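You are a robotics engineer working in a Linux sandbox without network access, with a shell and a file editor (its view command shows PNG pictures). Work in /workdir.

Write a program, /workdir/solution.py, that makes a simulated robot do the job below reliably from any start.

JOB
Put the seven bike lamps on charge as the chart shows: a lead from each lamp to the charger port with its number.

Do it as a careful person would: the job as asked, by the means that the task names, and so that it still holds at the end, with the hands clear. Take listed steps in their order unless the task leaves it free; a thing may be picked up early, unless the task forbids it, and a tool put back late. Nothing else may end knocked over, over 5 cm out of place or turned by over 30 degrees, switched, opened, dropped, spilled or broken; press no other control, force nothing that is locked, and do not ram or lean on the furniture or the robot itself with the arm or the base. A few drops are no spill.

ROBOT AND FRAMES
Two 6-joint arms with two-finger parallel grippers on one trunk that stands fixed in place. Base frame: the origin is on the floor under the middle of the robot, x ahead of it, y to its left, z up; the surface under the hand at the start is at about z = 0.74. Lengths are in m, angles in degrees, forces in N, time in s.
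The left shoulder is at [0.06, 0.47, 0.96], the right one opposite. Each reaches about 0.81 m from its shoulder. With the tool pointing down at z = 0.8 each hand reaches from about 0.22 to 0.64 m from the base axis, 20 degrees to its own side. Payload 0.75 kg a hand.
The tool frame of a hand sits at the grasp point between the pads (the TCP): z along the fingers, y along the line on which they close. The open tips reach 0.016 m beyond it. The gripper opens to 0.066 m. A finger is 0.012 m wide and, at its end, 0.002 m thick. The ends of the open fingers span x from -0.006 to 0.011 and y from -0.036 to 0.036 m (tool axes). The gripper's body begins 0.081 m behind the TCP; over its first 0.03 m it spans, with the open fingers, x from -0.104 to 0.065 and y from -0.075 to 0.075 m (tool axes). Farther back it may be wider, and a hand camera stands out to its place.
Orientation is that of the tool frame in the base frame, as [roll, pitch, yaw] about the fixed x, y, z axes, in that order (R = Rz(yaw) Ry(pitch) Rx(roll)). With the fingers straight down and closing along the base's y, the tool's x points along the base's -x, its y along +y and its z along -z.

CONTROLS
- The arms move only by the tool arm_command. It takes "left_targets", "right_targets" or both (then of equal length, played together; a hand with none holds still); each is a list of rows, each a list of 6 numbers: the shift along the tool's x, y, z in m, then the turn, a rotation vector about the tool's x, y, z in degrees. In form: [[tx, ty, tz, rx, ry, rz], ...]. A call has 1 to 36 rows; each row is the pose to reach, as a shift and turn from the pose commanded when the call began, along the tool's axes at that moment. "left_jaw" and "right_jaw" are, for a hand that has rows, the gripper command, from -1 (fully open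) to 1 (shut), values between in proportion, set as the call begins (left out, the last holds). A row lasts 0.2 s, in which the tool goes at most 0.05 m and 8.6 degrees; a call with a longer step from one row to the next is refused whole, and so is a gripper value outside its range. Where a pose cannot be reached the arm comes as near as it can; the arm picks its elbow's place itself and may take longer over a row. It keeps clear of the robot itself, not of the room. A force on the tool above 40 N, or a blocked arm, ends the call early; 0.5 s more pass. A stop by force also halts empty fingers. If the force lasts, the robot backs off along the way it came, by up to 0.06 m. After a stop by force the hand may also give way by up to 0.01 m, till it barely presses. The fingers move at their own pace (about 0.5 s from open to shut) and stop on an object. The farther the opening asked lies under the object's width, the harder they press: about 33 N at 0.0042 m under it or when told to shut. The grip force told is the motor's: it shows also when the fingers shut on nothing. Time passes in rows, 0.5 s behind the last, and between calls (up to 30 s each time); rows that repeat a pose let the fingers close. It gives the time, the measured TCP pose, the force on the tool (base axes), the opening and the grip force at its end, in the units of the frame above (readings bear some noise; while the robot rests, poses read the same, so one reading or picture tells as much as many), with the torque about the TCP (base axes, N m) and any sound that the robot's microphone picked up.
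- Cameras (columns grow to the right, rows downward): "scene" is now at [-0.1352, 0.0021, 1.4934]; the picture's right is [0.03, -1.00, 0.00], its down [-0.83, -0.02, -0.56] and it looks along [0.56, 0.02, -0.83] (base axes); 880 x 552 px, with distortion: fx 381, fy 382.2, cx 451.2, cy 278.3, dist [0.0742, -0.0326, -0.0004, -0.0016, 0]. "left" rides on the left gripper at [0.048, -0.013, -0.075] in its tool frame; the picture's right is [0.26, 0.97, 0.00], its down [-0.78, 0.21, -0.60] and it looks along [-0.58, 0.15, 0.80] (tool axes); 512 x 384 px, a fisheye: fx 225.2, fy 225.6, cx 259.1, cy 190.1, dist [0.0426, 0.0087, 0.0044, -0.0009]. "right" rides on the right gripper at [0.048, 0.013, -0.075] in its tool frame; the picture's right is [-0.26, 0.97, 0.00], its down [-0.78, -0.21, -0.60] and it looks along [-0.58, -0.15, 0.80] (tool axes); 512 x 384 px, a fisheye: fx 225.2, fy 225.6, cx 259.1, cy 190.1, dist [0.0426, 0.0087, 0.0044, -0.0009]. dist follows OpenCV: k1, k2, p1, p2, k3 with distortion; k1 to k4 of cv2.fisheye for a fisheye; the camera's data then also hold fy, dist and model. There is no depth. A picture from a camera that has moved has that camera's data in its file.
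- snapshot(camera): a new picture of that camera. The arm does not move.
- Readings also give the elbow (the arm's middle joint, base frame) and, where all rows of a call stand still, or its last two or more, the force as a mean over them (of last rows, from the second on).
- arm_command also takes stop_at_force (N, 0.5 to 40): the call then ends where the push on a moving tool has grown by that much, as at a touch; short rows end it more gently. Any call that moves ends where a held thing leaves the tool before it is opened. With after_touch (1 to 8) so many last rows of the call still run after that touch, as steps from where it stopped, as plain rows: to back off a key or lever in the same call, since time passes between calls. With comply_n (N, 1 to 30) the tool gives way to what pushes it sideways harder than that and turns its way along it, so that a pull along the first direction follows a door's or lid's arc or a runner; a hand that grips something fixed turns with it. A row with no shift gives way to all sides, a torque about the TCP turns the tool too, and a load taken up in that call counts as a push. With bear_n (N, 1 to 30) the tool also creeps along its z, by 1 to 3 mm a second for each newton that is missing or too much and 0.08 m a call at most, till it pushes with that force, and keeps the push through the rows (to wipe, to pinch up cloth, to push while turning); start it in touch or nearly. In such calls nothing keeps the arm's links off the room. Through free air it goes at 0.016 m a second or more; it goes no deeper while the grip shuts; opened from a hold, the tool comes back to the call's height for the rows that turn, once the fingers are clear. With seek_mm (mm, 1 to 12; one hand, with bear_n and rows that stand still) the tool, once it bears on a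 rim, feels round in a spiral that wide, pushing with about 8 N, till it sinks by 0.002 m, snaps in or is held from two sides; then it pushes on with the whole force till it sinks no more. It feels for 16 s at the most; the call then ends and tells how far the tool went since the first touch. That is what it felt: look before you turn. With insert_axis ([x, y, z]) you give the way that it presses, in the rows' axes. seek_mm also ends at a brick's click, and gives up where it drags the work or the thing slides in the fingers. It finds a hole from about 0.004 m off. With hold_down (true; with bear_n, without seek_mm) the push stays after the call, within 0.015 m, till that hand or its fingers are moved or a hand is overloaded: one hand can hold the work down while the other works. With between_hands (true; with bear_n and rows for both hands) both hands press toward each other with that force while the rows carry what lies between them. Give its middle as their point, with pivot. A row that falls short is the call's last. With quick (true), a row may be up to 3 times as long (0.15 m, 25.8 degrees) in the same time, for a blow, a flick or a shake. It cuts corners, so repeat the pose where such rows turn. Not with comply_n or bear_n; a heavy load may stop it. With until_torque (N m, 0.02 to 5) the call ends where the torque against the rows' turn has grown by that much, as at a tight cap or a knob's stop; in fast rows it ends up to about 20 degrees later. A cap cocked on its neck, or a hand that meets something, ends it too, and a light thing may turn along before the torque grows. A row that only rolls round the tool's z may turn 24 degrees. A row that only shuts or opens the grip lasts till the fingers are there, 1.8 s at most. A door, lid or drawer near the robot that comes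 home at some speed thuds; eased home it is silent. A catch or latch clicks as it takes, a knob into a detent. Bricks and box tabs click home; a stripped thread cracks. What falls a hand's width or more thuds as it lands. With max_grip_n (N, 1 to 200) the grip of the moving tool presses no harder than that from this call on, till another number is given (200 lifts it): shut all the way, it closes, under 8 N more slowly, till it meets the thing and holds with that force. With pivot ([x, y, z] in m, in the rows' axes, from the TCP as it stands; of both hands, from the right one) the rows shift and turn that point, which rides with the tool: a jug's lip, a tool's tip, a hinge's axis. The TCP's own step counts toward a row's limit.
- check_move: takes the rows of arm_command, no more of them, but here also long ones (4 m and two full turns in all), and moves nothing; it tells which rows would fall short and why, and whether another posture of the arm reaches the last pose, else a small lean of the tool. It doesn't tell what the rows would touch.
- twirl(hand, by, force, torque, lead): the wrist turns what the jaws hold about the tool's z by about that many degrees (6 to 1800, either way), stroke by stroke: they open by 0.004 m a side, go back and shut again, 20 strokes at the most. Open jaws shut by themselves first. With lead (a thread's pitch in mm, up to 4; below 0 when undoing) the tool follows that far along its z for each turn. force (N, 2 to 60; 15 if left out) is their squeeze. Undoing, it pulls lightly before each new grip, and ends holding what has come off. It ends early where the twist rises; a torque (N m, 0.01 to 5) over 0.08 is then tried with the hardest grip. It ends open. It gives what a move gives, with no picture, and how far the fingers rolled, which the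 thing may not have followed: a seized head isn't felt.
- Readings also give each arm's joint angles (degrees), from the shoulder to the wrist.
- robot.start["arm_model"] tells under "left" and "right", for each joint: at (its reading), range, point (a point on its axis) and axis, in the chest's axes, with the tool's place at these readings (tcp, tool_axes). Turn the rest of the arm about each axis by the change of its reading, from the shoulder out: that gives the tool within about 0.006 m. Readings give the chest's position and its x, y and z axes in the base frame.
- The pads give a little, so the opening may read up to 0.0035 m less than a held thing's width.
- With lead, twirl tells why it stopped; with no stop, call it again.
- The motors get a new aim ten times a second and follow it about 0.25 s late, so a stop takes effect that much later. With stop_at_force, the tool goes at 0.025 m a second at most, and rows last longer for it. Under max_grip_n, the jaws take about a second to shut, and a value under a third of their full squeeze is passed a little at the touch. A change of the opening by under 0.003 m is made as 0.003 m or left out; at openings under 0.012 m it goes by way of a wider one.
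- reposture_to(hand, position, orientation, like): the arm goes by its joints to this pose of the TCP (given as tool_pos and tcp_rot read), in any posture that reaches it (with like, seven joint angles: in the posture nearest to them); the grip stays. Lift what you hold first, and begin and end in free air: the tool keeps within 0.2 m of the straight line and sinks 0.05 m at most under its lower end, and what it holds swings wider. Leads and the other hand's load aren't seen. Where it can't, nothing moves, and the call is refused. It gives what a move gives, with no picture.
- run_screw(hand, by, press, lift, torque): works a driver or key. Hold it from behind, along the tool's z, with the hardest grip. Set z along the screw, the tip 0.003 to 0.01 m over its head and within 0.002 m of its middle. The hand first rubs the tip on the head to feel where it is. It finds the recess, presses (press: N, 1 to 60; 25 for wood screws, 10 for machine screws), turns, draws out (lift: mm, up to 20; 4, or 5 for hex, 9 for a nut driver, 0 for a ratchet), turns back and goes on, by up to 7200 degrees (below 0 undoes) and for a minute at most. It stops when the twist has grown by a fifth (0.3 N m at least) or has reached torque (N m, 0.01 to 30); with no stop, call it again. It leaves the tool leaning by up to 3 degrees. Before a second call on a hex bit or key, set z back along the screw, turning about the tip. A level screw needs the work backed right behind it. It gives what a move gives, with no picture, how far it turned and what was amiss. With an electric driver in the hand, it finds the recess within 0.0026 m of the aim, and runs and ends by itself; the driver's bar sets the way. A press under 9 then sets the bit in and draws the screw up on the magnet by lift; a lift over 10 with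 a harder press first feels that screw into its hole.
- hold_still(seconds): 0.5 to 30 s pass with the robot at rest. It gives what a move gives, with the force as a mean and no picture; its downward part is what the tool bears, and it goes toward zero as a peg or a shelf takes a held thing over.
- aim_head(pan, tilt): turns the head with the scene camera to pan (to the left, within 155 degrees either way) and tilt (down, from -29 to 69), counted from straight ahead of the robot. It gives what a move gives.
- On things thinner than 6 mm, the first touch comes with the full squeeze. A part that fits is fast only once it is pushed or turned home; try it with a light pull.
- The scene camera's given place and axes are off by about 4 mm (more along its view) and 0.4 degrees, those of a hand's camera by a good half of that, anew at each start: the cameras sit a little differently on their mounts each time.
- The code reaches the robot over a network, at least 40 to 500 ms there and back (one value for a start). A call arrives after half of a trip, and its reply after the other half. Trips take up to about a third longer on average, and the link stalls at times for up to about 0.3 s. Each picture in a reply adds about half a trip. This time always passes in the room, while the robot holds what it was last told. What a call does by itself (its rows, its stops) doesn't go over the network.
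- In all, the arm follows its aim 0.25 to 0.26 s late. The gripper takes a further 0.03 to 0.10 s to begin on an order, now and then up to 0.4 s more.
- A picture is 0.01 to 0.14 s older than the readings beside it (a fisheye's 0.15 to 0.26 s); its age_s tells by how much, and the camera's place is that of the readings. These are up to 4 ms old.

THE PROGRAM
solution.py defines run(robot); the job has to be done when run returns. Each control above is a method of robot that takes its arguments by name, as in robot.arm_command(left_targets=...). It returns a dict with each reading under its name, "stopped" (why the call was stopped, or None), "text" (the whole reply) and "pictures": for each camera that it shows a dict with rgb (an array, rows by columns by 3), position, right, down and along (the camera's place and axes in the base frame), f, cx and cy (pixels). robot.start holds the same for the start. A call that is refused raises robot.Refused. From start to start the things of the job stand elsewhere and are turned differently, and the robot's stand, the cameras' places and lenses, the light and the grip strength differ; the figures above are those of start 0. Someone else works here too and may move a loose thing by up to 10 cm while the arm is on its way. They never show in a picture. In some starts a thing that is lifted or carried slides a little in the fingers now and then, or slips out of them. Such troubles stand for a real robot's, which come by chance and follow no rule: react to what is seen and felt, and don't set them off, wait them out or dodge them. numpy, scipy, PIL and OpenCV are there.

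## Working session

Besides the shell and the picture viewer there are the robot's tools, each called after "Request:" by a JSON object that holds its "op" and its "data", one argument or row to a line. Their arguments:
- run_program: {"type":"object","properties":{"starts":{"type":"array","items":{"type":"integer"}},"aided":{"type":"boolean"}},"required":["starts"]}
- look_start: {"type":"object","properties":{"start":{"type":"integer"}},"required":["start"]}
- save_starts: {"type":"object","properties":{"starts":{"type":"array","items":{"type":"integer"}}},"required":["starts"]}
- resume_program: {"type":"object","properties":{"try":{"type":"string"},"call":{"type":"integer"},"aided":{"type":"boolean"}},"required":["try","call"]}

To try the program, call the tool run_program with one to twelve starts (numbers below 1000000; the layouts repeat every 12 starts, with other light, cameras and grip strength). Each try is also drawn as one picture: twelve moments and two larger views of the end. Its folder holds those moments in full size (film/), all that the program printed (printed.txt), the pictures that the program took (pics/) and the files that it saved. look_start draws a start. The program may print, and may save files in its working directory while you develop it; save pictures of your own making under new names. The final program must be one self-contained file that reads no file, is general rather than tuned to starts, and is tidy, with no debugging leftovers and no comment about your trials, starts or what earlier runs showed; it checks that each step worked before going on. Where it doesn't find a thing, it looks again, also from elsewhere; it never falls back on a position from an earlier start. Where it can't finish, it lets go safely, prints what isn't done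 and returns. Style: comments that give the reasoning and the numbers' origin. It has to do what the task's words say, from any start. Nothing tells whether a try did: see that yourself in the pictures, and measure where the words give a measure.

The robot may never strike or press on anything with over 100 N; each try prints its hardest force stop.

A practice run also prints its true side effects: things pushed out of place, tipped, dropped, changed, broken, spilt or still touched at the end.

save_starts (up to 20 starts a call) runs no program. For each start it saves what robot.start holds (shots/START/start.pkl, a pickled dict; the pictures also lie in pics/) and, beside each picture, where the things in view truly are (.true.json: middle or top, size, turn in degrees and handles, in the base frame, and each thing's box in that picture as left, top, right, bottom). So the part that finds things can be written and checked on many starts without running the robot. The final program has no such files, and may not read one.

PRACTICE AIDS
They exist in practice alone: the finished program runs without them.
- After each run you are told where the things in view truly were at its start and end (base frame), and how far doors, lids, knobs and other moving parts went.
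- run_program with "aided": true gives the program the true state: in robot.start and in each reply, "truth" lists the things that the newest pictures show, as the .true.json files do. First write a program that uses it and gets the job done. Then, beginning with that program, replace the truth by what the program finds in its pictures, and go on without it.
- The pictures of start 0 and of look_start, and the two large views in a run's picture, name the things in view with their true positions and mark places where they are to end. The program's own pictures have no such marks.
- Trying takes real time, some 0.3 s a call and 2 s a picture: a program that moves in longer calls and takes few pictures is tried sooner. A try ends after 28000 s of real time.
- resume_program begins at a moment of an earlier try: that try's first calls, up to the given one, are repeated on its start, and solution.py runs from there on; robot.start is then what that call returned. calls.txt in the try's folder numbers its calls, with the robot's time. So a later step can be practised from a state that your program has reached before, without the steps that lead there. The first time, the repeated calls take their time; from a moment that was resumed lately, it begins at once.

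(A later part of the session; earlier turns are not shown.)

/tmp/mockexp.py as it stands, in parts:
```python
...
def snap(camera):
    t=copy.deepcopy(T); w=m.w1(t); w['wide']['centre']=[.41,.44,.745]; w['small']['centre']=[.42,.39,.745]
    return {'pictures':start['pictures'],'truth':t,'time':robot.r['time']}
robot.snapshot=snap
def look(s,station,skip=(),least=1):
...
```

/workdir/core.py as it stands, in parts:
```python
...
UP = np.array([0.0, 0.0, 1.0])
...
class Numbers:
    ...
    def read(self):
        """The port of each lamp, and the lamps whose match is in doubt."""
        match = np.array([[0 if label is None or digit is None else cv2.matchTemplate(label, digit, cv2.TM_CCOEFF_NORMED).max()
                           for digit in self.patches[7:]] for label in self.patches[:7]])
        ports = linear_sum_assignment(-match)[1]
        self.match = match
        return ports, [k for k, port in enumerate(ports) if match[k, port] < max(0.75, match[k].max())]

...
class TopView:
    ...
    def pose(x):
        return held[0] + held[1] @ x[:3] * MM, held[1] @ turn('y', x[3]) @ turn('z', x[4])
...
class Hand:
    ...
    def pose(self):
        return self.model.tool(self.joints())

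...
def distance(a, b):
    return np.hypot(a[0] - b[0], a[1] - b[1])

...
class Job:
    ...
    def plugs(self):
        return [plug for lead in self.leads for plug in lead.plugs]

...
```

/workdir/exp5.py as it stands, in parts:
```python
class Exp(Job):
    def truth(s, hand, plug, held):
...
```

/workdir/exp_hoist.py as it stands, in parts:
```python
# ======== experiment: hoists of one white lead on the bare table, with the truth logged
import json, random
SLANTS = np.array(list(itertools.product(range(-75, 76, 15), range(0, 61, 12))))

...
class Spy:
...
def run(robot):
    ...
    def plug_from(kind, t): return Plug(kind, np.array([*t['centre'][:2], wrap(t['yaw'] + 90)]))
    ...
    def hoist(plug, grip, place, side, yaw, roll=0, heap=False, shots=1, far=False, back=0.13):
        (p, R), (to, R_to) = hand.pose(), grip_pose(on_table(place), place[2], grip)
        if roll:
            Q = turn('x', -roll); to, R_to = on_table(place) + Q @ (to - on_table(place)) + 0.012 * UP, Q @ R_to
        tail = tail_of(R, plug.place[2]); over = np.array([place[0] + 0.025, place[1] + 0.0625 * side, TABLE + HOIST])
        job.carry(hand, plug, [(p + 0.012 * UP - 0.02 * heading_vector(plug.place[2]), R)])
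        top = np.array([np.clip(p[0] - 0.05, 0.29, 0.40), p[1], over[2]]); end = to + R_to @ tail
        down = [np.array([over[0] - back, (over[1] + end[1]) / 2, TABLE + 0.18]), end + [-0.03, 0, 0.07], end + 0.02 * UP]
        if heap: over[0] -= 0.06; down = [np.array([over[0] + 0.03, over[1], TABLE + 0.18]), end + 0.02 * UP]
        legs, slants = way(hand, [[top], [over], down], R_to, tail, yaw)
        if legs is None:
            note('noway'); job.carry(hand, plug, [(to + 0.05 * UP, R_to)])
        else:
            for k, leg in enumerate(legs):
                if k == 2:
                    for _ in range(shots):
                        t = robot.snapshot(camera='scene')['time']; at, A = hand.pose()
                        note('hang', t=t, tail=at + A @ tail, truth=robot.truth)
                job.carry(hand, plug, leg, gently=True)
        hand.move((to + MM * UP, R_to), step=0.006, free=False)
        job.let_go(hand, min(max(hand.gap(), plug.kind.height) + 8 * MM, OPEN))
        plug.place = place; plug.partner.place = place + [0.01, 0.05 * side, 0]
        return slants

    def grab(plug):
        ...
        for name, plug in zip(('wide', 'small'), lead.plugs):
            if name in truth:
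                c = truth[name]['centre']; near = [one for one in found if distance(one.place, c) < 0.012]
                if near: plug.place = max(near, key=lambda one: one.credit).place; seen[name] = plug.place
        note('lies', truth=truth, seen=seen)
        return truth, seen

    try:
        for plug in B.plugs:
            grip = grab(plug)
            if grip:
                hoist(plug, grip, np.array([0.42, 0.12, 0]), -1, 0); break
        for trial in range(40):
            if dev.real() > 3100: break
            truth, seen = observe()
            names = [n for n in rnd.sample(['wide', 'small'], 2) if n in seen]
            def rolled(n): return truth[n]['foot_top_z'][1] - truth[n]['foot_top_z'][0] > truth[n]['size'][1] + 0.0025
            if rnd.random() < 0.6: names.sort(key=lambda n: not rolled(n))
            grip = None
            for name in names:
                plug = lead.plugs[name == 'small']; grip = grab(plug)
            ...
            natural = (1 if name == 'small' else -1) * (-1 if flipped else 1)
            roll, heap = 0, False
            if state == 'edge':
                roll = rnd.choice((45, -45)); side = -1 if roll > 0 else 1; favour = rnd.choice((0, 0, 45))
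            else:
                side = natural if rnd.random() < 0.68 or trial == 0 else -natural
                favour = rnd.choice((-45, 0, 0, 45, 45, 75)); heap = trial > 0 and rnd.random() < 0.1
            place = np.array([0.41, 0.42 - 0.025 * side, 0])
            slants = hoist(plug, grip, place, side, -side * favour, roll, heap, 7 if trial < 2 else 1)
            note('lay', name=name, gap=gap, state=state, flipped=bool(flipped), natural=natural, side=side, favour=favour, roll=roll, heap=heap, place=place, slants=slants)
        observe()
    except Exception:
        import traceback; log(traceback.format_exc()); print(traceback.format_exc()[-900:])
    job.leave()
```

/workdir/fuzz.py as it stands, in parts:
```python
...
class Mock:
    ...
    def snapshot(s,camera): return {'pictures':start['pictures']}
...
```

```bash
cd /workdir && python - <<'EOF'
s=open('exp_hoist.py').read()
s=s.replace("t = robot.snapshot(camera='scene')['time']; at, A = hand.pose()","robot.snapshot(camera='scene'); t = hand.reply['time']; at, A = hand.pose()")
s=s.replace("import json, random","import json, random\nHOIST = 0.46")
s=s.replace("down = [np.array([over[0] - back,","down = [over - 0.03 * UP, np.array([over[0] - back,")
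s=s.replace("""                    for _ in range(shots):
""","""                    for shot in range(shots):
                        if shot == 6: hand.reply = robot.hold_still(seconds=3)
""").replace("7 if trial < 2 else 1","11 if trial < 1 else 1")
s=s.replace("""        for plug in B.plugs:
            grip = grab(plug)
            if grip:
                hoist(plug, grip, np.array([0.42, 0.12, 0]), -1, 0); break
""","""        for ld, y in ((lead, 0.53), (B, 0.15)):
            for plug in ld.plugs:
                grip = grab(plug)
                if grip:
                    hoist(plug, grip, np.array([0.42, y, 0]), -1 if plug is ld.plugs[0] else 1, 0); break
            if ld is lead:
                robot.snapshot(camera='scene')
                for plug, name in zip(B.plugs, ('wide flat plug', 'round plug')):
                    t = min((t for t in robot.all if t['name'] == name and t is not robot.truth.get('wide')), key=lambda t: distance(t['centre'], plug.place))
                    if distance(t['centre'], plug.place) < 0.12: plug.place = plug_from(plug.kind, t).place
""")
open('exp_hoist.py','w').write(s)
s=open('/tmp/mockexp.py').read().replace(",'time':robot.r['time']}","}").replace("robot.snapshot=snap","robot.snapshot=snap; robot.hold_still=lambda seconds:robot.r").replace("*50)","*200)")
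open('/tmp/mockexp.py','w').write(s)
EOF
cat core.py exp_hoist.py > solution.py; python /tmp/mockexp.py 2>&1 | cut -c1-300 | tail -8
```

```text
DATA {"what": "lay", "name": "wide", "gap": 0.0105, "state": "diag", "flipped": false, "natural": -1, "side": -1, "favour": 75, "roll": 0, "heap": true, "place": [0.41, 0.445, 0.0], "slants": [[45, 36], [60, 24], [75, 12], [75, 0], [60, 0], [45, 0], [30, 0], [15, 0], [0, 0]]}
DATA {"what": "lay", "name": "wide", "gap": 0.016800000000000002, "state": "flat", "flipped": false, "natural": -1, "side": -1, "favour": 45, "roll": 0, "heap": false, "place": [0.41, 0.445, 0.0], "slants": [[45, 24], [45, 24], [45, 12], [45, 0], [45, 0], [30, 0], [15, 0], [0, 0], [0, 0], [0, 0]]}
DATA {"what": "lay", "name": "small", "gap": 0.011800000000000001, "state": "flat", "flipped": false, "natural": 1, "side": -1, "favour": 45, "roll": 0, "heap": false, "place": [0.41, 0.445, 0.0], "slants": [[45, 24], [45, 24], [45, 12], [45, 0], [45, 0], [30, 0], [15, 0], [0, 0], [0, 0], [0, 0]]}
DATA {"what": "lay", "name": "wide", "gap": 0.016800000000000002, "state": "flat", "flipped": false, "natural": -1, "side": -1, "favour": 0, "roll": 0, "heap": false, "place": [0.41, 0.445, 0.0], "slants": [[0, 12], [0, 12], [0, 0], [0, 0], [0, 0], [0, 0], [0, 0], [0, 0], [0, 0], [0, 0]]}
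DATA {"what": "lay", "name": "small", "gap": 0.011800000000000001, "state": "flat", "flipped": false, "natural": 1, "side": 1, "favour": 0, "roll": 0, "heap": false, "place": [0.41, 0.395, 0.0], "slants": [[0, 12], [0, 12], [0, 0], [0, 0], [0, 0], [0, 0], [0, 0], [0, 0], [0, 0], [0, 0]]}
DATA {"what": "lay", "name": "wide", "gap": 0.016800000000000002, "state": "flat", "flipped": false, "natural": -1, "side": 1, "favour": 75, "roll": 0, "heap": false, "place": [0.41, 0.395, 0.0], "slants": [[-60, 36], [-75, 48], [-75, 36], [-75, 24], [-75, 12], [-60, 0], [-45, 0], [-30, 0], [-15, 0]
DATA {"what": "lay", "name": "wide", "gap": 0.016800000000000002, "state": "flat", "flipped": false, "natural": -1, "side": -1, "favour": 0, "roll": 0, "heap": true, "place": [0.41, 0.445, 0.0], "slants": [[0, 12], [0, 0], [0, 0], [0, 0], [0, 0], [0, 0], [0, 0], [0, 0], [0, 0]]}
1313.4999999999973
```

Request:
{"op": "run_program", "data": {
  "starts": [102,103,104,105,106,107,108,109,110,111,112,113],
  "aided": true
}}

```text
start 102: the program ran to its end; ended at 670 s after 348 calls; force stops 1, the hardest at 40 N; side effects: none; picture: runs/025_start102/film.png
truly, at the start (base frame, m): black charging lead middle [0.266, 0.343, 0.742]; wide flat plug middle [0.385, 0.35, 0.745], turned -97.0 degrees; round plug middle [0.38, 0.308, 0.746], turned -97.0 degrees; black charging lead middle [0.321, 0.159, 0.742]; wide flat plug middle [0.447, 0.163, 0.745], turned -87.0 degrees; round plug middle [0.426, 0.131, 0.746], turned -95.0 degrees; black charging lead middle [0.34, 0.08, 0.742]; wide flat plug middle [0.457, 0.056, 0.745], turned -108.0 degrees; round plug middle [0.442, 0.018, 0.746], turned -113.0 degrees; black charging lead middle [0.361, -0.157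, 0.743]; wide flat plug middle [0.479, -0.162, 0.745], turned -99.0 degrees; round plug middle [0.472, -0.203, 0.746], turned -103.0 degrees; white charging lead middle [0.365, 0.287, 0.742]; wide flat plug middle [0.486, 0.301, 0.745], turned -115.0 degrees; small flat plug middle [0.467, 0.264, 0.744], turned -115.0 degrees; white charging lead middle [0.319, -0.108, 0.743]
truly, at the end (base frame, m): black charging lead middle [0.315, 0.136, 0.744]; wide flat plug middle [0.425, 0.145, 0.746], turned -105.0 degrees; round plug middle [0.437, 0.096, 0.746], turned -102.0 degrees; black charging lead middle [0.322, 0.16, 0.742]; wide flat plug middle [0.447, 0.162, 0.745], turned -96.0 degrees; round plug middle [0.427, 0.121, 0.746], turned -95.0 degrees; black charging lead middle [0.34, 0.08, 0.742]; wide flat plug middle [0.457, 0.056, 0.745], turned -108.0 degrees; round plug middle [0.442, 0.018, 0.746], turned -113.0 degrees; black charging lead middle [0.361, -0.157, 0.743]; wide flat plug middle [0.479, -0.162, 0.745], turned -99.0 degrees; round plug middle [0.472, -0.203, 0.746], turned -103.0 degrees; white charging lead middle [0.315, 0.353, 0.744]; wide flat plug middle [0.416, 0.417, 0.746], turned -93.0 degrees; small flat plug middle [0.411, 0.39, 0.748], turned -74.0 degrees; white charging lead middle [0.319, -0.108, 0.743]

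start 103: the program ran to its end; ended at 726 s after 354 calls; force stops 0; side effects: none; picture: runs/025_start103/film.png
truly, at the start (base frame, m): black charging lead middle [0.282, 0.292, 0.742]; wide flat plug middle [0.379, 0.362, 0.745], turned -64.0 degrees; round plug middle [0.397, 0.324, 0.746], turned -64.0 degrees; black charging lead middle [0.29, 0.06, 0.742]; wide flat plug middle [0.382, 0.136, 0.745], turned -61.0 degrees; round plug middle [0.403, 0.099, 0.746], turned -61.0 degrees; black charging lead middle [0.363, 0.119, 0.744]; wide flat plug middle [0.48, 0.134, 0.745], turned -96.0 degrees; round plug middle [0.475, 0.093, 0.746], turned -96.0 degrees; black charging lead middle [0.287, -0.104, 0.744]; wide flat plug middle [0.395, -0.152, 0.746], turned -129.0 degrees; round plug middle [0.372, -0.19, 0.746], turned -123.0 degrees; white charging lead middle [0.363, 0.285, 0.744]; wide flat plug middle [0.483, 0.266, 0.745], turned -121.0 degrees; small flat plug middle [0.461, 0.23, 0.744], turned -121.0 degrees; white charging lead middle [0.354, -0.102, 0.743]
truly, at the end (base frame, m): black charging lead middle [0.318, 0.121, 0.748]; wide flat plug middle [0.425, 0.15, 0.747], turned -94.0 degrees; round plug middle [0.442, 0.088, 0.748], turned -102.0 degrees; black charging lead middle [0.29, 0.06, 0.742]; wide flat plug middle [0.383, 0.134, 0.745], turned -63.0 degrees; round plug middle [0.403, 0.099, 0.746], turned -61.0 degrees; black charging lead middle [0.363, 0.119, 0.744]; wide flat plug middle [0.479, 0.133, 0.745], turned -90.0 degrees; round plug middle [0.475, 0.093, 0.746], turned -96.0 degrees; black charging lead middle [0.287, -0.104, 0.744]; wide flat plug middle [0.395, -0.152, 0.746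], turned -129.0 degrees; round plug middle [0.372, -0.19, 0.746], turned -123.0 degrees; white charging lead middle [0.296, 0.403, 0.745]; wide flat plug middle [0.41, 0.441, 0.748], turned -96.0 degrees; small flat plug middle [0.409, 0.382, 0.747], turned -86.0 degrees; white charging lead middle [0.354, -0.102, 0.743]

start 104: the program ran to its end; ended at 634 s after 338 calls; force stops 0; side effects: none; picture: runs/025_start104/film.png
truly, at the start (base frame, m): black charging lead middle [0.387, 0.312, 0.742]; wide flat plug middle [0.501, 0.347, 0.745], turned -83.0 degrees; round plug middle [0.506, 0.305, 0.746], turned -83.0 degrees; black charging lead middle [0.293, 0.185, 0.743]; wide flat plug middle [0.405, 0.145, 0.745], turned -118.0 degrees; round plug middle [0.384, 0.108, 0.746], turned -120.0 degrees; black charging lead middle [0.318, 0.069, 0.742]; wide flat plug middle [0.434, 0.042, 0.745], turned -113.0 degrees; round plug middle [0.418, 0.004, 0.746], turned -113.0 degrees; black charging lead middle [0.339, -0.133, 0.742]; wide flat plug middle [0.456, -0.138, 0.745], turned -101.0 degrees; round plug middle [0.45, -0.179, 0.746], turned -103.0 degrees; white charging lead middle [0.348, 0.204, 0.743]; wide flat plug middle [0.451, 0.245, 0.745], turned -87.0 degrees; small flat plug middle [0.474, 0.205, 0.744], turned -80.0 degrees; white charging lead middle [0.327, -0.068, 0.743]
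truly, at the end (base frame, m): black charging lead middle [0.314, 0.122, 0.744]; wide flat plug middle [0.42, 0.145, 0.747], turned -99.0 degrees; round plug middle [0.44, 0.092, 0.746], turned -92.0 degrees; black charging lead middle [0.33, 0.287, 0.742]; wide flat plug middle [0.437, 0.422, 0.745], turned -68.0 degrees; round plug middle [0.382, 0.115, 0.746], turned -152.0 degrees; black charging lead middle [0.318, 0.069, 0.742]; wide flat plug middle [0.434, 0.042, 0.745], turned -113.0 degrees; round plug middle [0.418, 0.004, 0.746], turned -113.0 degrees; black charging lead middle [0.339, -0.133, 0.742]; wide flat plug middle [0.456, -0.138, 0.745], turned -101.0 degrees; round plug middle [0.45, -0.179, 0.746], turned -103.0 degrees; white charging lead middle [0.286, 0.417, 0.744]; wide flat plug middle [0.405, 0.437, 0.748], turned -100.0 degrees; small flat plug middle [0.396, 0.389, 0.747], turned -87.0 degrees; white charging lead middle [0.327, -0.068, 0.743]

start 105: the program ran to its end; ended at 701 s after 354 calls; force stops 0; side effects: none; picture: runs/025_start105/film.png
truly, at the start (base frame, m): black charging lead middle [0.333, 0.39, 0.742]; wide flat plug middle [0.452, 0.389, 0.745], turned -100.0 degrees; round plug middle [0.445, 0.348, 0.746], turned -100.0 degrees; black charging lead middle [0.305, 0.13, 0.742]; wide flat plug middle [0.426, 0.162, 0.745], turned -73.0 degrees; round plug middle [0.415, 0.129, 0.746], turned -82.0 degrees; black charging lead middle [0.333, 0.051, 0.742]; wide flat plug middle [0.448, 0.078, 0.745], turned -84.0 degrees; round plug middle [0.452, 0.037, 0.746], turned -88.0 degrees; black charging lead middle [0.358, -0.197, 0.742]; wide flat plug middle [0.45, -0.142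, 0.745], turned -80.0 degrees; round plug middle [0.485, -0.174, 0.746], turned -73.0 degrees; white charging lead middle [0.384, 0.19, 0.742]; wide flat plug middle [0.495, 0.233, 0.745], turned -79.0 degrees; small flat plug middle [0.502, 0.191, 0.744], turned -79.0 degrees; white charging lead middle [0.283, -0.057, 0.742]
truly, at the end (base frame, m): black charging lead middle [0.309, 0.138, 0.745]; wide flat plug middle [0.416, 0.154, 0.755], turned -100.0 degrees; round plug middle [0.433, 0.106, 0.746], turned -97.0 degrees; black charging lead middle [0.305, 0.131, 0.742]; wide flat plug middle [0.425, 0.163, 0.745], turned -75.0 degrees; round plug middle [0.415, 0.129, 0.746], turned -82.0 degrees; black charging lead middle [0.333, 0.051, 0.742]; wide flat plug middle [0.448, 0.078, 0.745], turned -84.0 degrees; round plug middle [0.452, 0.037, 0.746], turned -88.0 degrees; black charging lead middle [0.358, -0.197, 0.742]; wide flat plug middle [0.45, -0.142, 0.745], turned -80.0 degrees; round plug middle [0.485, -0.174, 0.746], turned -73.0 degrees; white charging lead middle [0.286, 0.397, 0.747]; wide flat plug middle [0.406, 0.394, 0.749], turned 104.0 degrees; small flat plug middle [0.387, 0.446, 0.747], turned 91.0 degrees; white charging lead middle [0.283, -0.057, 0.742]

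start 106: the program ran to its end; ended at 713 s after 323 calls; force stops 0; side effects: none; picture: runs/025_start106/film.png
truly, at the start (base frame, m): black charging lead middle [0.308, 0.41, 0.742]; wide flat plug middle [0.419, 0.366, 0.745], turned -122.0 degrees; round plug middle [0.396, 0.33, 0.746], turned -122.0 degrees; black charging lead middle [0.323, 0.165, 0.742]; wide flat plug middle [0.44, 0.141, 0.745], turned -112.0 degrees; round plug middle [0.425, 0.102, 0.746], turned -112.0 degrees; black charging lead middle [0.283, 0.053, 0.742]; wide flat plug middle [0.41, 0.047, 0.745], turned -100.0 degrees; round plug middle [0.386, 0.018, 0.746], turned -93.0 degrees; black charging lead middle [0.311, -0.177, 0.742]; wide flat plug middle [0.426, -0.147, 0.745], turned -86.0 degrees; round plug middle [0.429, -0.189, 0.746], turned -86.0 degrees; white charging lead middle [0.349, 0.265, 0.742]; wide flat plug middle [0.465, 0.24, 0.745], turned -112.0 degrees; small flat plug middle [0.448, 0.201, 0.744], turned -112.0 degrees; white charging lead middle [0.342, -0.03, 0.742]
truly, at the end (base frame, m): black charging lead middle [0.315, 0.128, 0.744]; wide flat plug middle [0.426, 0.15, 0.755], turned -95.0 degrees; round plug middle [0.436, 0.086, 0.746], turned -101.0 degrees; black charging lead middle [0.324, 0.165, 0.742]; wide flat plug middle [0.441, 0.141, 0.745], turned -111.0 degrees; round plug middle [0.425, 0.103, 0.746], turned -111.0 degrees; black charging lead middle [0.283, 0.053, 0.742]; wide flat plug middle [0.41, 0.047, 0.745], turned -100.0 degrees; round plug middle [0.386, 0.018, 0.746], turned -93.0 degrees; black charging lead middle [0.311, -0.177, 0.742]; wide flat plug middle [0.426, -0.147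, 0.745], turned -86.0 degrees; round plug middle [0.429, -0.189, 0.746], turned -86.0 degrees; white charging lead middle [0.3, 0.411, 0.746]; wide flat plug middle [0.41, 0.4, 0.749], turned -103.0 degrees; small flat plug middle [0.393, 0.464, 0.748], turned -45.0 degrees; white charging lead middle [0.342, -0.03, 0.742]

start 107: the program ran to its end; ended at 695 s after 386 calls; force stops 1, the hardest at 40 N; side effects: none; picture: runs/025_start107/film.png
truly, at the start (base frame, m): black charging lead middle [0.301, 0.308, 0.742]; wide flat plug middle [0.418, 0.325, 0.745], turned -92.0 degrees; round plug middle [0.417, 0.283, 0.746], turned -92.0 degrees; black charging lead middle [0.353, 0.147, 0.742]; wide flat plug middle [0.472, 0.151, 0.745], turned -98.0 degrees; round plug middle [0.466, 0.109, 0.746], turned -98.0 degrees; black charging lead middle [0.325, 0.034, 0.742]; wide flat plug middle [0.444, 0.029, 0.745], turned -102.0 degrees; round plug middle [0.435, -0.012, 0.746], turned -103.0 degrees; black charging lead middle [0.349, -0.16, 0.743]; wide flat plug middle [0.462, -0.152, 0.745], turned -96.0 degrees; round plug middle [0.469, -0.193, 0.746], turned -98.0 degrees; white charging lead middle [0.38, 0.246, 0.742]; wide flat plug middle [0.5, 0.231, 0.745], turned -119.0 degrees; small flat plug middle [0.479, 0.194, 0.744], turned -119.0 degrees; white charging lead middle [0.307, -0.102, 0.743]
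truly, at the end (base frame, m): black charging lead middle [0.317, 0.14, 0.744]; wide flat plug middle [0.423, 0.154, 0.75], turned -99.0 degrees; round plug middle [0.442, 0.101, 0.746], turned -101.0 degrees; black charging lead middle [0.353, 0.147, 0.742]; wide flat plug middle [0.472, 0.151, 0.745], turned -98.0 degrees; round plug middle [0.466, 0.109, 0.746], turned -99.0 degrees; black charging lead middle [0.325, 0.034, 0.742]; wide flat plug middle [0.444, 0.029, 0.745], turned -102.0 degrees; round plug middle [0.435, -0.012, 0.746], turned -103.0 degrees; black charging lead middle [0.349, -0.16, 0.743]; wide flat plug middle [0.462, -0.152, 0.745], turned -96.0 degrees; round plug middle [0.469, -0.193, 0.746], turned -98.0 degrees; white charging lead middle [0.298, 0.402, 0.744]; wide flat plug middle [0.416, 0.4, 0.747], turned 114.0 degrees; small flat plug middle [0.399, 0.45, 0.745], turned 125.0 degrees; white charging lead middle [0.307, -0.102, 0.743]

start 108: the program ran to its end; ended at 676 s after 361 calls; force stops 2, the hardest at 40 N; side effects: none; picture: runs/025_start108/film.png
truly, at the start (base frame, m): black charging lead middle [0.313, 0.258, 0.743]; wide flat plug middle [0.4, 0.34, 0.745], turned -54.0 degrees; round plug middle [0.423, 0.305, 0.746], turned -57.0 degrees; black charging lead middle [0.298, 0.153, 0.744]; wide flat plug middle [0.422, 0.128, 0.745], turned -103.0 degrees; round plug middle [0.392, 0.097, 0.746], turned -106.0 degrees; black charging lead middle [0.294, 0.06, 0.742]; wide flat plug middle [0.41, 0.033, 0.745], turned -113.0 degrees; round plug middle [0.394, -0.005, 0.746], turned -113.0 degrees; black charging lead middle [0.377, -0.213, 0.742]; wide flat plug middle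 [0.476, -0.162, 0.745], turned -59.0 degrees; round plug middle [0.498, -0.198, 0.746], turned -59.0 degrees; white charging lead middle [0.307, 0.195, 0.743]; wide flat plug middle [0.417, 0.219, 0.745], turned -88.0 degrees; small flat plug middle [0.43, 0.183, 0.744], turned -93.0 degrees; white charging lead middle [0.289, -0.092, 0.742]
truly, at the end (base frame, m): black charging lead middle [0.335, 0.153, 0.744]; wide flat plug middle [0.428, 0.155, 0.747], turned -117.0 degrees; round plug middle [0.462, 0.091, 0.746], turned -110.0 degrees; black charging lead middle [0.299, 0.152, 0.742]; wide flat plug middle [0.422, 0.123, 0.745], turned -108.0 degrees; round plug middle [0.392, 0.096, 0.746], turned -104.0 degrees; black charging lead middle [0.294, 0.06, 0.742]; wide flat plug middle [0.41, 0.033, 0.745], turned -113.0 degrees; round plug middle [0.394, -0.005, 0.746], turned -113.0 degrees; black charging lead middle [0.377, -0.213, 0.742]; wide flat plug middle [0.476, -0.162, 0.745], turned -59.0 degrees; round plug middle [0.498, -0.198, 0.746], turned -59.0 degrees; white charging lead middle [0.287, 0.469, 0.745]; wide flat plug middle [0.385, 0.406, 0.746], turned -150.0 degrees; small flat plug middle [0.355, 0.466, 0.744], turned -25.0 degrees; white charging lead middle [0.289, -0.092, 0.742]

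start 109: the program ran to its end; ended at 670 s after 344 calls; force stops 1, the hardest at 40 N; side effects: none; picture: runs/025_start109/film.png
truly, at the start (base frame, m): black charging lead middle [0.311, 0.365, 0.743]; wide flat plug middle [0.446, 0.357, 0.745], turned -96.0 degrees; round plug middle [0.399, 0.323, 0.746], turned -90.0 degrees; black charging lead middle [0.344, 0.08, 0.742]; wide flat plug middle [0.43, 0.162, 0.745], turned -57.0 degrees; round plug middle [0.453, 0.127, 0.746], turned -57.0 degrees; black charging lead middle [0.293, -0.023, 0.743]; wide flat plug middle [0.403, 0.039, 0.745], turned -66.0 degrees; round plug middle [0.398, 0.003, 0.746], turned -62.0 degrees; black charging lead middle [0.343, -0.2, 0.742]; wide flat plug middle [0.437, -0.132, 0.745], turned -58.0 degrees; round plug middle [0.46, -0.168, 0.746], turned -58.0 degrees; white charging lead middle [0.358, 0.284, 0.742]; wide flat plug middle [0.474, 0.262, 0.745], turned -108.0 degrees; small flat plug middle [0.459, 0.224, 0.744], turned -114.0 degrees; white charging lead middle [0.328, -0.073, 0.742]
truly, at the end (base frame, m): black charging lead middle [0.308, 0.13, 0.744]; wide flat plug middle [0.416, 0.146, 0.755], turned -97.0 degrees; round plug middle [0.431, 0.091, 0.746], turned -104.0 degrees; black charging lead middle [0.344, 0.08, 0.742]; wide flat plug middle [0.431, 0.161, 0.745], turned -56.0 degrees; round plug middle [0.453, 0.127, 0.746], turned -57.0 degrees; black charging lead middle [0.293, -0.023, 0.743]; wide flat plug middle [0.403, 0.039, 0.745], turned -66.0 degrees; round plug middle [0.398, 0.003, 0.746], turned -62.0 degrees; black charging lead middle [0.343, -0.2, 0.742]; wide flat plug middle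 [0.437, -0.132, 0.745], turned -58.0 degrees; round plug middle [0.46, -0.168, 0.746], turned -58.0 degrees; white charging lead middle [0.293, 0.375, 0.746]; wide flat plug middle [0.399, 0.421, 0.749], turned -84.0 degrees; small flat plug middle [0.403, 0.393, 0.748], turned -66.0 degrees; white charging lead middle [0.328, -0.073, 0.742]

start 110: the program ran to its end; ended at 699 s after 373 calls; force stops 2, the hardest at 40 N; side effects: none; picture: runs/025_start110/film.png
truly, at the start (base frame, m): black charging lead middle [0.346, 0.333, 0.742]; wide flat plug middle [0.454, 0.383, 0.745], turned -75.0 degrees; round plug middle [0.465, 0.342, 0.746], turned -75.0 degrees; black charging lead middle [0.333, 0.116, 0.742]; wide flat plug middle [0.451, 0.128, 0.745], turned -94.0 degrees; round plug middle [0.448, 0.087, 0.746], turned -94.0 degrees; black charging lead middle [0.329, -0.007, 0.742]; wide flat plug middle [0.436, 0.046, 0.745], turned -74.0 degrees; round plug middle [0.447, 0.005, 0.746], turned -74.0 degrees; black charging lead middle [0.353, -0.225, 0.743]; wide flat plug middle [0.446, -0.151, 0.745], turned -61.0 degrees; round plug middle [0.467, -0.187, 0.746], turned -61.0 degrees; white charging lead middle [0.317, 0.247, 0.742]; wide flat plug middle [0.435, 0.239, 0.745], turned -104.0 degrees; small flat plug middle [0.424, 0.198, 0.744], turned -104.0 degrees; white charging lead middle [0.353, -0.089, 0.742]
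truly, at the end (base frame, m): black charging lead middle [0.312, 0.115, 0.743]; wide flat plug middle [0.42, 0.149, 0.746], turned -92.0 degrees; round plug middle [0.436, 0.076, 0.746], turned -99.0 degrees; black charging lead middle [0.333, 0.116, 0.742]; wide flat plug middle [0.451, 0.128, 0.745], turned -93.0 degrees; round plug middle [0.448, 0.087, 0.746], turned -95.0 degrees; black charging lead middle [0.329, -0.007, 0.742]; wide flat plug middle [0.436, 0.046, 0.745], turned -74.0 degrees; round plug middle [0.447, 0.005, 0.746], turned -74.0 degrees; black charging lead middle [0.353, -0.225, 0.743]; wide flat plug middle [0.446, -0.151, 0.745], turned -61.0 degrees; round plug middle [0.467, -0.187, 0.746], turned -61.0 degrees; white charging lead middle [0.289, 0.411, 0.743]; wide flat plug middle [0.405, 0.445, 0.746], turned -93.0 degrees; small flat plug middle [0.402, 0.384, 0.745], turned -65.0 degrees; white charging lead middle [0.353, -0.089, 0.742]

start 111: the program ran to its end; ended at 709 s after 354 calls; force stops 1, the hardest at 40 N; side effects: none; picture: runs/025_start111/film.png
truly, at the start (base frame, m): black charging lead middle [0.377, 0.302, 0.742]; wide flat plug middle [0.493, 0.325, 0.745], turned -89.0 degrees; round plug middle [0.495, 0.283, 0.746], turned -89.0 degrees; black charging lead middle [0.281, 0.108, 0.742]; wide flat plug middle [0.391, 0.152, 0.745], turned -78.0 degrees; round plug middle [0.4, 0.111, 0.746], turned -78.0 degrees; black charging lead middle [0.333, 0.013, 0.742]; wide flat plug middle [0.448, 0.044, 0.745], turned -85.0 degrees; round plug middle [0.452, 0.002, 0.746], turned -85.0 degrees; black charging lead middle [0.308, -0.205, 0.742]; wide flat plug middle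 [0.406, -0.137, 0.745], turned -65.0 degrees; round plug middle [0.423, -0.175, 0.746], turned -65.0 degrees; white charging lead middle [0.272, 0.184, 0.742]; wide flat plug middle [0.374, 0.245, 0.745], turned -69.0 degrees; small flat plug middle [0.388, 0.205, 0.744], turned -69.0 degrees; white charging lead middle [0.335, -0.083, 0.742]
truly, at the end (base frame, m): black charging lead middle [0.314, 0.126, 0.747]; wide flat plug middle [0.424, 0.153, 0.749], turned -95.0 degrees; round plug middle [0.436, 0.093, 0.746], turned -95.0 degrees; black charging lead middle [0.281, 0.107, 0.742]; wide flat plug middle [0.392, 0.152, 0.745], turned -78.0 degrees; round plug middle [0.4, 0.111, 0.746], turned -78.0 degrees; black charging lead middle [0.333, 0.013, 0.742]; wide flat plug middle [0.448, 0.044, 0.745], turned -85.0 degrees; round plug middle [0.452, 0.002, 0.746], turned -85.0 degrees; black charging lead middle [0.308, -0.205, 0.742]; wide flat plug middle [0.406, -0.137, 0.745], turned -65.0 degrees; round plug middle [0.423, -0.175, 0.746], turned -65.0 degrees; white charging lead middle [0.301, 0.451, 0.745]; wide flat plug middle [0.413, 0.451, 0.749], turned -117.0 degrees; small flat plug middle [0.408, 0.397, 0.747], turned -93.0 degrees; white charging lead middle [0.335, -0.083, 0.742]

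start 112: the program ran to its end; ended at 673 s after 357 calls; force stops 0; side effects: none; picture: runs/025_start112/film.png
truly, at the start (base frame, m): black charging lead middle [0.302, 0.287, 0.743]; wide flat plug middle [0.4, 0.354, 0.745], turned -66.0 degrees; round plug middle [0.417, 0.316, 0.746], turned -69.0 degrees; black charging lead middle [0.29, 0.187, 0.744]; wide flat plug middle [0.397, 0.135, 0.745], turned -124.0 degrees; round plug middle [0.373, 0.101, 0.746], turned -125.0 degrees; black charging lead middle [0.351, 0.035, 0.742]; wide flat plug middle [0.469, 0.056, 0.745], turned -90.0 degrees; round plug middle [0.469, 0.014, 0.746], turned -90.0 degrees; black charging lead middle [0.36, -0.164, 0.744]; wide flat plug middle [0.475, -0.129, 0.745], turned -81.0 degrees; round plug middle [0.478, -0.171, 0.746], turned -81.0 degrees; white charging lead middle [0.286, 0.236, 0.745]; wide flat plug middle [0.398, 0.264, 0.745], turned -86.0 degrees; small flat plug middle [0.405, 0.224, 0.744], turned -90.0 degrees; white charging lead middle [0.297, -0.104, 0.742]
truly, at the end (base frame, m): black charging lead middle [0.306, 0.135, 0.744]; wide flat plug middle [0.419, 0.152, 0.749], turned -101.0 degrees; round plug middle [0.424, 0.092, 0.746], turned -102.0 degrees; black charging lead middle [0.383, 0.244, 0.742]; wide flat plug middle [0.406, 0.129, 0.745], turned -178.0 degrees; round plug middle [0.381, 0.127, 0.746], turned -177.0 degrees; black charging lead middle [0.351, 0.035, 0.742]; wide flat plug middle [0.469, 0.056, 0.745], turned -90.0 degrees; round plug middle [0.469, 0.014, 0.746], turned -90.0 degrees; black charging lead middle [0.36, -0.164, 0.744]; wide flat plug middle [0.475, -0.129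, 0.745], turned -81.0 degrees; round plug middle [0.478, -0.171, 0.746], turned -81.0 degrees; white charging lead middle [0.288, 0.424, 0.746]; wide flat plug middle [0.391, 0.4, 0.749], turned -115.0 degrees; small flat plug middle [0.401, 0.439, 0.748], turned -76.0 degrees; white charging lead middle [0.297, -0.104, 0.742]

start 113: the program ran to its end; ended at 695 s after 353 calls; force stops 3, the hardest at 40 N; side effects: none; picture: runs/025_start113/film.png
truly, at the start (base frame, m): black charging lead middle [0.357, 0.381, 0.742]; wide flat plug middle [0.475, 0.394, 0.745], turned -94.0 degrees; round plug middle [0.472, 0.352, 0.746], turned -94.0 degrees; black charging lead middle [0.342, 0.077, 0.744]; wide flat plug middle [0.447, 0.146, 0.745], turned -67.0 degrees; round plug middle [0.451, 0.105, 0.746], turned -66.0 degrees; black charging lead middle [0.29, 0.008, 0.744]; wide flat plug middle [0.402, 0.047, 0.745], turned -83.0 degrees; round plug middle [0.41, 0.006, 0.746], turned -82.0 degrees; black charging lead middle [0.366, -0.166, 0.742]; wide flat plug middle [0.485, -0.157, 0.745], turned -96.0 degrees; round plug middle [0.48, -0.199, 0.746], turned -96.0 degrees; white charging lead middle [0.332, 0.187, 0.742]; wide flat plug middle [0.442, 0.233, 0.745], turned -77.0 degrees; small flat plug middle [0.45, 0.192, 0.744], turned -77.0 degrees; white charging lead middle [0.353, 0.01, 0.743]
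truly, at the end (base frame, m): black charging lead middle [0.313, 0.125, 0.743]; wide flat plug middle [0.42, 0.157, 0.745], turned -96.0 degrees; round plug middle [0.438, 0.085, 0.747], turned -99.0 degrees; black charging lead middle [0.342, 0.076, 0.744]; wide flat plug middle [0.447, 0.141, 0.745], turned -64.0 degrees; round plug middle [0.451, 0.105, 0.746], turned -66.0 degrees; black charging lead middle [0.29, 0.008, 0.744]; wide flat plug middle [0.402, 0.047, 0.745], turned -83.0 degrees; round plug middle [0.41, 0.006, 0.746], turned -82.0 degrees; black charging lead middle [0.366, -0.166, 0.742]; wide flat plug middle [0.485, -0.157, 0.745], turned -96.0 degrees; round plug middle [0.48, -0.199, 0.746], turned -96.0 degrees; white charging lead middle [0.285, 0.398, 0.745]; wide flat plug middle [0.397, 0.425, 0.748], turned -97.0 degrees; small flat plug middle [0.399, 0.389, 0.748], turned -80.0 degrees; white charging lead middle [0.353, 0.01, 0.743]
```

```bash
cd /workdir && cat exp_hoist.py && ls runs | tail -15
```

```text
# ======== experiment: hoists of one white lead on the bare table, with the truth logged
import json, random
HOIST = 0.46
SLANTS = np.array(list(itertools.product(range(-75, 76, 15), range(0, 61, 12))))

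def way(hand, legs, R_to, tail, yaw):
    p, R = hand.pose()
    points, ends = [p + R @ tail], [0]
    for leg in legs:
        points += [point for point, _ in between([(point, R) for point in points[-1:] + leg], 0.06, 360)]
        ends.append(len(points) - 1)
    swing = to_rotvec(R.T @ R_to)
    jumps = 0.3 * (((SLANTS[:, None] - SLANTS[None]) / [15, 12]) ** 2).sum(2)
    plain = np.abs(SLANTS).sum(1).argmin()
    cost, ways = np.where(np.arange(len(SLANTS)) == plain, 0, np.inf), [[] for _ in SLANTS]
    for k in range(1, len(points)):
        Rk = R @ from_rotvec(swing * min(k / ends[-2], 1))
        poses = slanted(points[k], Rk, tail)
        wish = (k >= ends[-2] and points[k][2] > TABLE + 0.24) * ((SLANTS[:, 0] - yaw) / 8) ** 2
        before = (cost + jumps).argmin(1)
        cost = (cost + jumps).min(1) + [hand.strain(*pose) for pose in poses] + np.abs(SLANTS).sum(1) / 200 + wish
        ways = [ways[i] + [(pose, tuple(s))] for i, pose, s in zip(before, poses, SLANTS)]
    if not np.isfinite(cost[plain]): return None, None
    w = ways[plain]
    return [[x[0] for x in w[a:b]] for a, b in zip(ends, ends[1:])], [[int(v) for v in x[1]] for x in w[ends[-2] - 1:]]

def w1(things):
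    out = {}
    for a, b in zip([{'name': ''}] + things, things):
        if b['name'] == 'small flat plug': out['small'] = b
        if b['name'] == 'wide flat plug' and a['name'] == 'white charging lead': out['wide'], out['lead'] = b, a
    return out

class Spy:
    def __init__(s, robot): s.r, s.start, s.Refused, s.truth = robot, robot.start, robot.Refused, {}
    def __getattr__(s, name):
        def call(**k):
            r = getattr(s.r, name)(**k)
            if name == 'snapshot':
                t = r.get('truth'); s.all = t['things'] if isinstance(t, dict) else t
                s.truth = w1(s.all or [])
            return r
        return call

def note(what, **k):
    log('DATA', json.dumps(dict(what=what, **k), default=lambda o: np.round(o, 4).tolist()))

def run(robot):
    robot = Spy(dev.begin(robot)); rnd = random.Random(N)
    job = Job(robot); hand = job.hands[0]
    job.find_station(); job.calibrate(hand)
    hand.park(); robot.snapshot(camera='scene'); T = robot.all; log(str(T)[:300])
    def plug_from(kind, t): return Plug(kind, np.array([*t['centre'][:2], wrap(t['yaw'] + 90)]))
    t0 = robot.start['truth']; T = t0['things'] if isinstance(t0, dict) else t0
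    b = max((t for t in T if t['name'] == 'wide flat plug' and t is not w1(T).get('wide')), key=lambda t: t['centre'][1])
    r = max((t for t in T if t['name'] == 'round plug'), key=lambda t: t['centre'][1])
    W = w1(T); lead = Lead(plug_from(WHITE_WIDE, W['wide']), plug_from(SMALL, W['small'])); B = Lead(plug_from(BLACK_WIDE, b), plug_from(ROUND, r))
    job.leads = [lead, B]

    def hoist(plug, grip, place, side, yaw, roll=0, heap=False, shots=1, far=False, back=0.13):
        (p, R), (to, R_to) = hand.pose(), grip_pose(on_table(place), place[2], grip)
        if roll:
            Q = turn('x', -roll); to, R_to = on_table(place) + Q @ (to - on_table(place)) + 0.012 * UP, Q @ R_to
        tail = tail_of(R, plug.place[2]); over = np.array([place[0] + 0.025, place[1] + 0.0625 * side, TABLE + HOIST])
        job.carry(hand, plug, [(p + 0.012 * UP - 0.02 * heading_vector(plug.place[2]), R)])
        top = np.array([np.clip(p[0] - 0.05, 0.29, 0.40), p[1], over[2]]); end = to + R_to @ tail
        down = [over - 0.03 * UP, np.array([over[0] - back, (over[1] + end[1]) / 2, TABLE + 0.18]), end + [-0.03, 0, 0.07], end + 0.02 * UP]
        if heap: over[0] -= 0.06; down = [np.array([over[0] + 0.03, over[1], TABLE + 0.18]), end + 0.02 * UP]
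        legs, slants = way(hand, [[top], [over], down], R_to, tail, yaw)
        if legs is None:
            note('noway'); job.carry(hand, plug, [(to + 0.05 * UP, R_to)])
        else:
            for k, leg in enumerate(legs):
                if k == 2:
                    for shot in range(shots):
                        if shot == 6: hand.reply = robot.hold_still(seconds=3)
                        robot.snapshot(camera='scene'); t = hand.reply['time']; at, A = hand.pose()
                        note('hang', t=t, tail=at + A @ tail, truth=robot.truth)
                job.carry(hand, plug, leg, gently=True)
        hand.move((to + MM * UP, R_to), step=0.006, free=False)
        job.let_go(hand, min(max(hand.gap(), plug.kind.height) + 8 * MM, OPEN))
        plug.place = place; plug.partner.place = place + [0.01, 0.05 * side, 0]
        return slants

    def grab(plug):
        options = [(hand.strain(*grip_pose(on_table(plug.place), plug.place[2], g)) + ((g.lean - 18) / 12) ** 2, g) for g in (Grip(5 * MM, plug.kind.width + 9 * MM, lean, False) for lean in (10, 18, 26))
                   if not job.blocked(*grip_pose(on_table(plug.place), plug.place[2], g), g.opening)]
        cost, grip = min(options, default=(np.inf, None))
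        if np.isinf(cost): return None
        camera = job.hover(hand, plug, grip)
        if camera is None: return None
        grip, _ = job.clearest(camera, plug, [grip._replace(toe=toe * MM, opening=plug.kind.width + more * MM) for toe in (5, 11, -1) for more in (14, 9, 5)])
        return grip if job.take(hand, plug, grip) is not None else None

    def observe():
        x, y = np.mean(lead.places(), 0)[:2]
        robot.snapshot(camera='scene'); truth = dict(robot.truth)
        for name, plug in zip(('wide', 'small'), lead.plugs):
            if name in truth: plug.place = np.r_[truth[name]['centre'][:2], plug.place[2]]
        x, y = np.mean(lead.places(), 0)[:2]
        camera, found = job.look_down(np.clip(x - 0.03, 0.3, 0.44), y); truth.update(robot.truth); seen = {}
        for name, plug in zip(('wide', 'small'), lead.plugs):
            if name in truth:
                c = truth[name]['centre']; near = [one for one in found if distance(one.place, c) < 0.012]
                if near: plug.place = max(near, key=lambda one: one.credit).place; seen[name] = plug.place
        note('lies', truth=truth, seen=seen)
        return truth, seen

    try:
        for ld, y in ((lead, 0.53), (B, 0.15)):
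            for plug in ld.plugs:
                grip = grab(plug)
                if grip:
                    hoist(plug, grip, np.array([0.42, y, 0]), -1 if plug is ld.plugs[0] else 1, 0); break
            if ld is lead:
                robot.snapshot(camera='scene')
                for plug, name in zip(B.plugs, ('wide flat plug', 'round plug')):
                    t = min((t for t in robot.all if t['name'] == name and t is not robot.truth.get('wide')), key=lambda t: distance(t['centre'], plug.place))
                    if distance(t['centre'], plug.place) < 0.12: plug.place = plug_from(plug.kind, t).place
        for trial in range(40):
            if dev.real() > 3100: break
            truth, seen = observe()
            names = [n for n in rnd.sample(['wide', 'small'], 2) if n in seen]
            def rolled(n): return truth[n]['foot_top_z'][1] - truth[n]['foot_top_z'][0] > truth[n]['size'][1] + 0.0025
            if rnd.random() < 0.6: names.sort(key=lambda n: not rolled(n))
            grip = None
            for name in names:
                plug = lead.plugs[name == 'small']; grip = grab(plug)
                if grip: break
            if not grip:
                job.robot.snapshot(camera='scene'); note('stuck')
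                for plug in lead.plugs: plug.adrift = 0.1
                with contextlib.suppress(GiveUp): job.shift(lead.plugs[trial % 2], True, 0.42)
                continue
            gap, kind = hand.gap(), plug.kind
            state = 'flat' if kind.fits(gap) else 'edge' if kind.on_edge.fits(gap) else 'diag'
            flipped = abs(wrap(truth[name]['yaw'] + 90 - plug.place[2])) > 90
            natural = (1 if name == 'small' else -1) * (-1 if flipped else 1)
            roll, heap = 0, False
            if state == 'edge':
                roll = rnd.choice((45, -45)); side = -1 if roll > 0 else 1; favour = rnd.choice((0, 0, 45))
            else:
                side = natural if rnd.random() < 0.68 or trial == 0 else -natural
                favour = rnd.choice((-45, 0, 0, 45, 45, 75)); heap = trial > 0 and rnd.random() < 0.1
            place = np.array([0.41, 0.42 - 0.025 * side, 0])
            slants = hoist(plug, grip, place, side, -side * favour, roll, heap, 11 if trial < 1 else 1)
            note('lay', name=name, gap=gap, state=state, flipped=bool(flipped), natural=natural, side=side, favour=favour, roll=roll, heap=heap, place=place, slants=slants)
        observe()
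    except Exception:
        import traceback; log(traceback.format_exc()); print(traceback.format_exc()[-900:])
    job.leave()
024_start111
024_start112
024_start113
025_start102
025_start103
025_start104
025_start105
025_start106
025_start107
025_start108
025_start109
025_start110
025_start111
025_start112
025_start113
```

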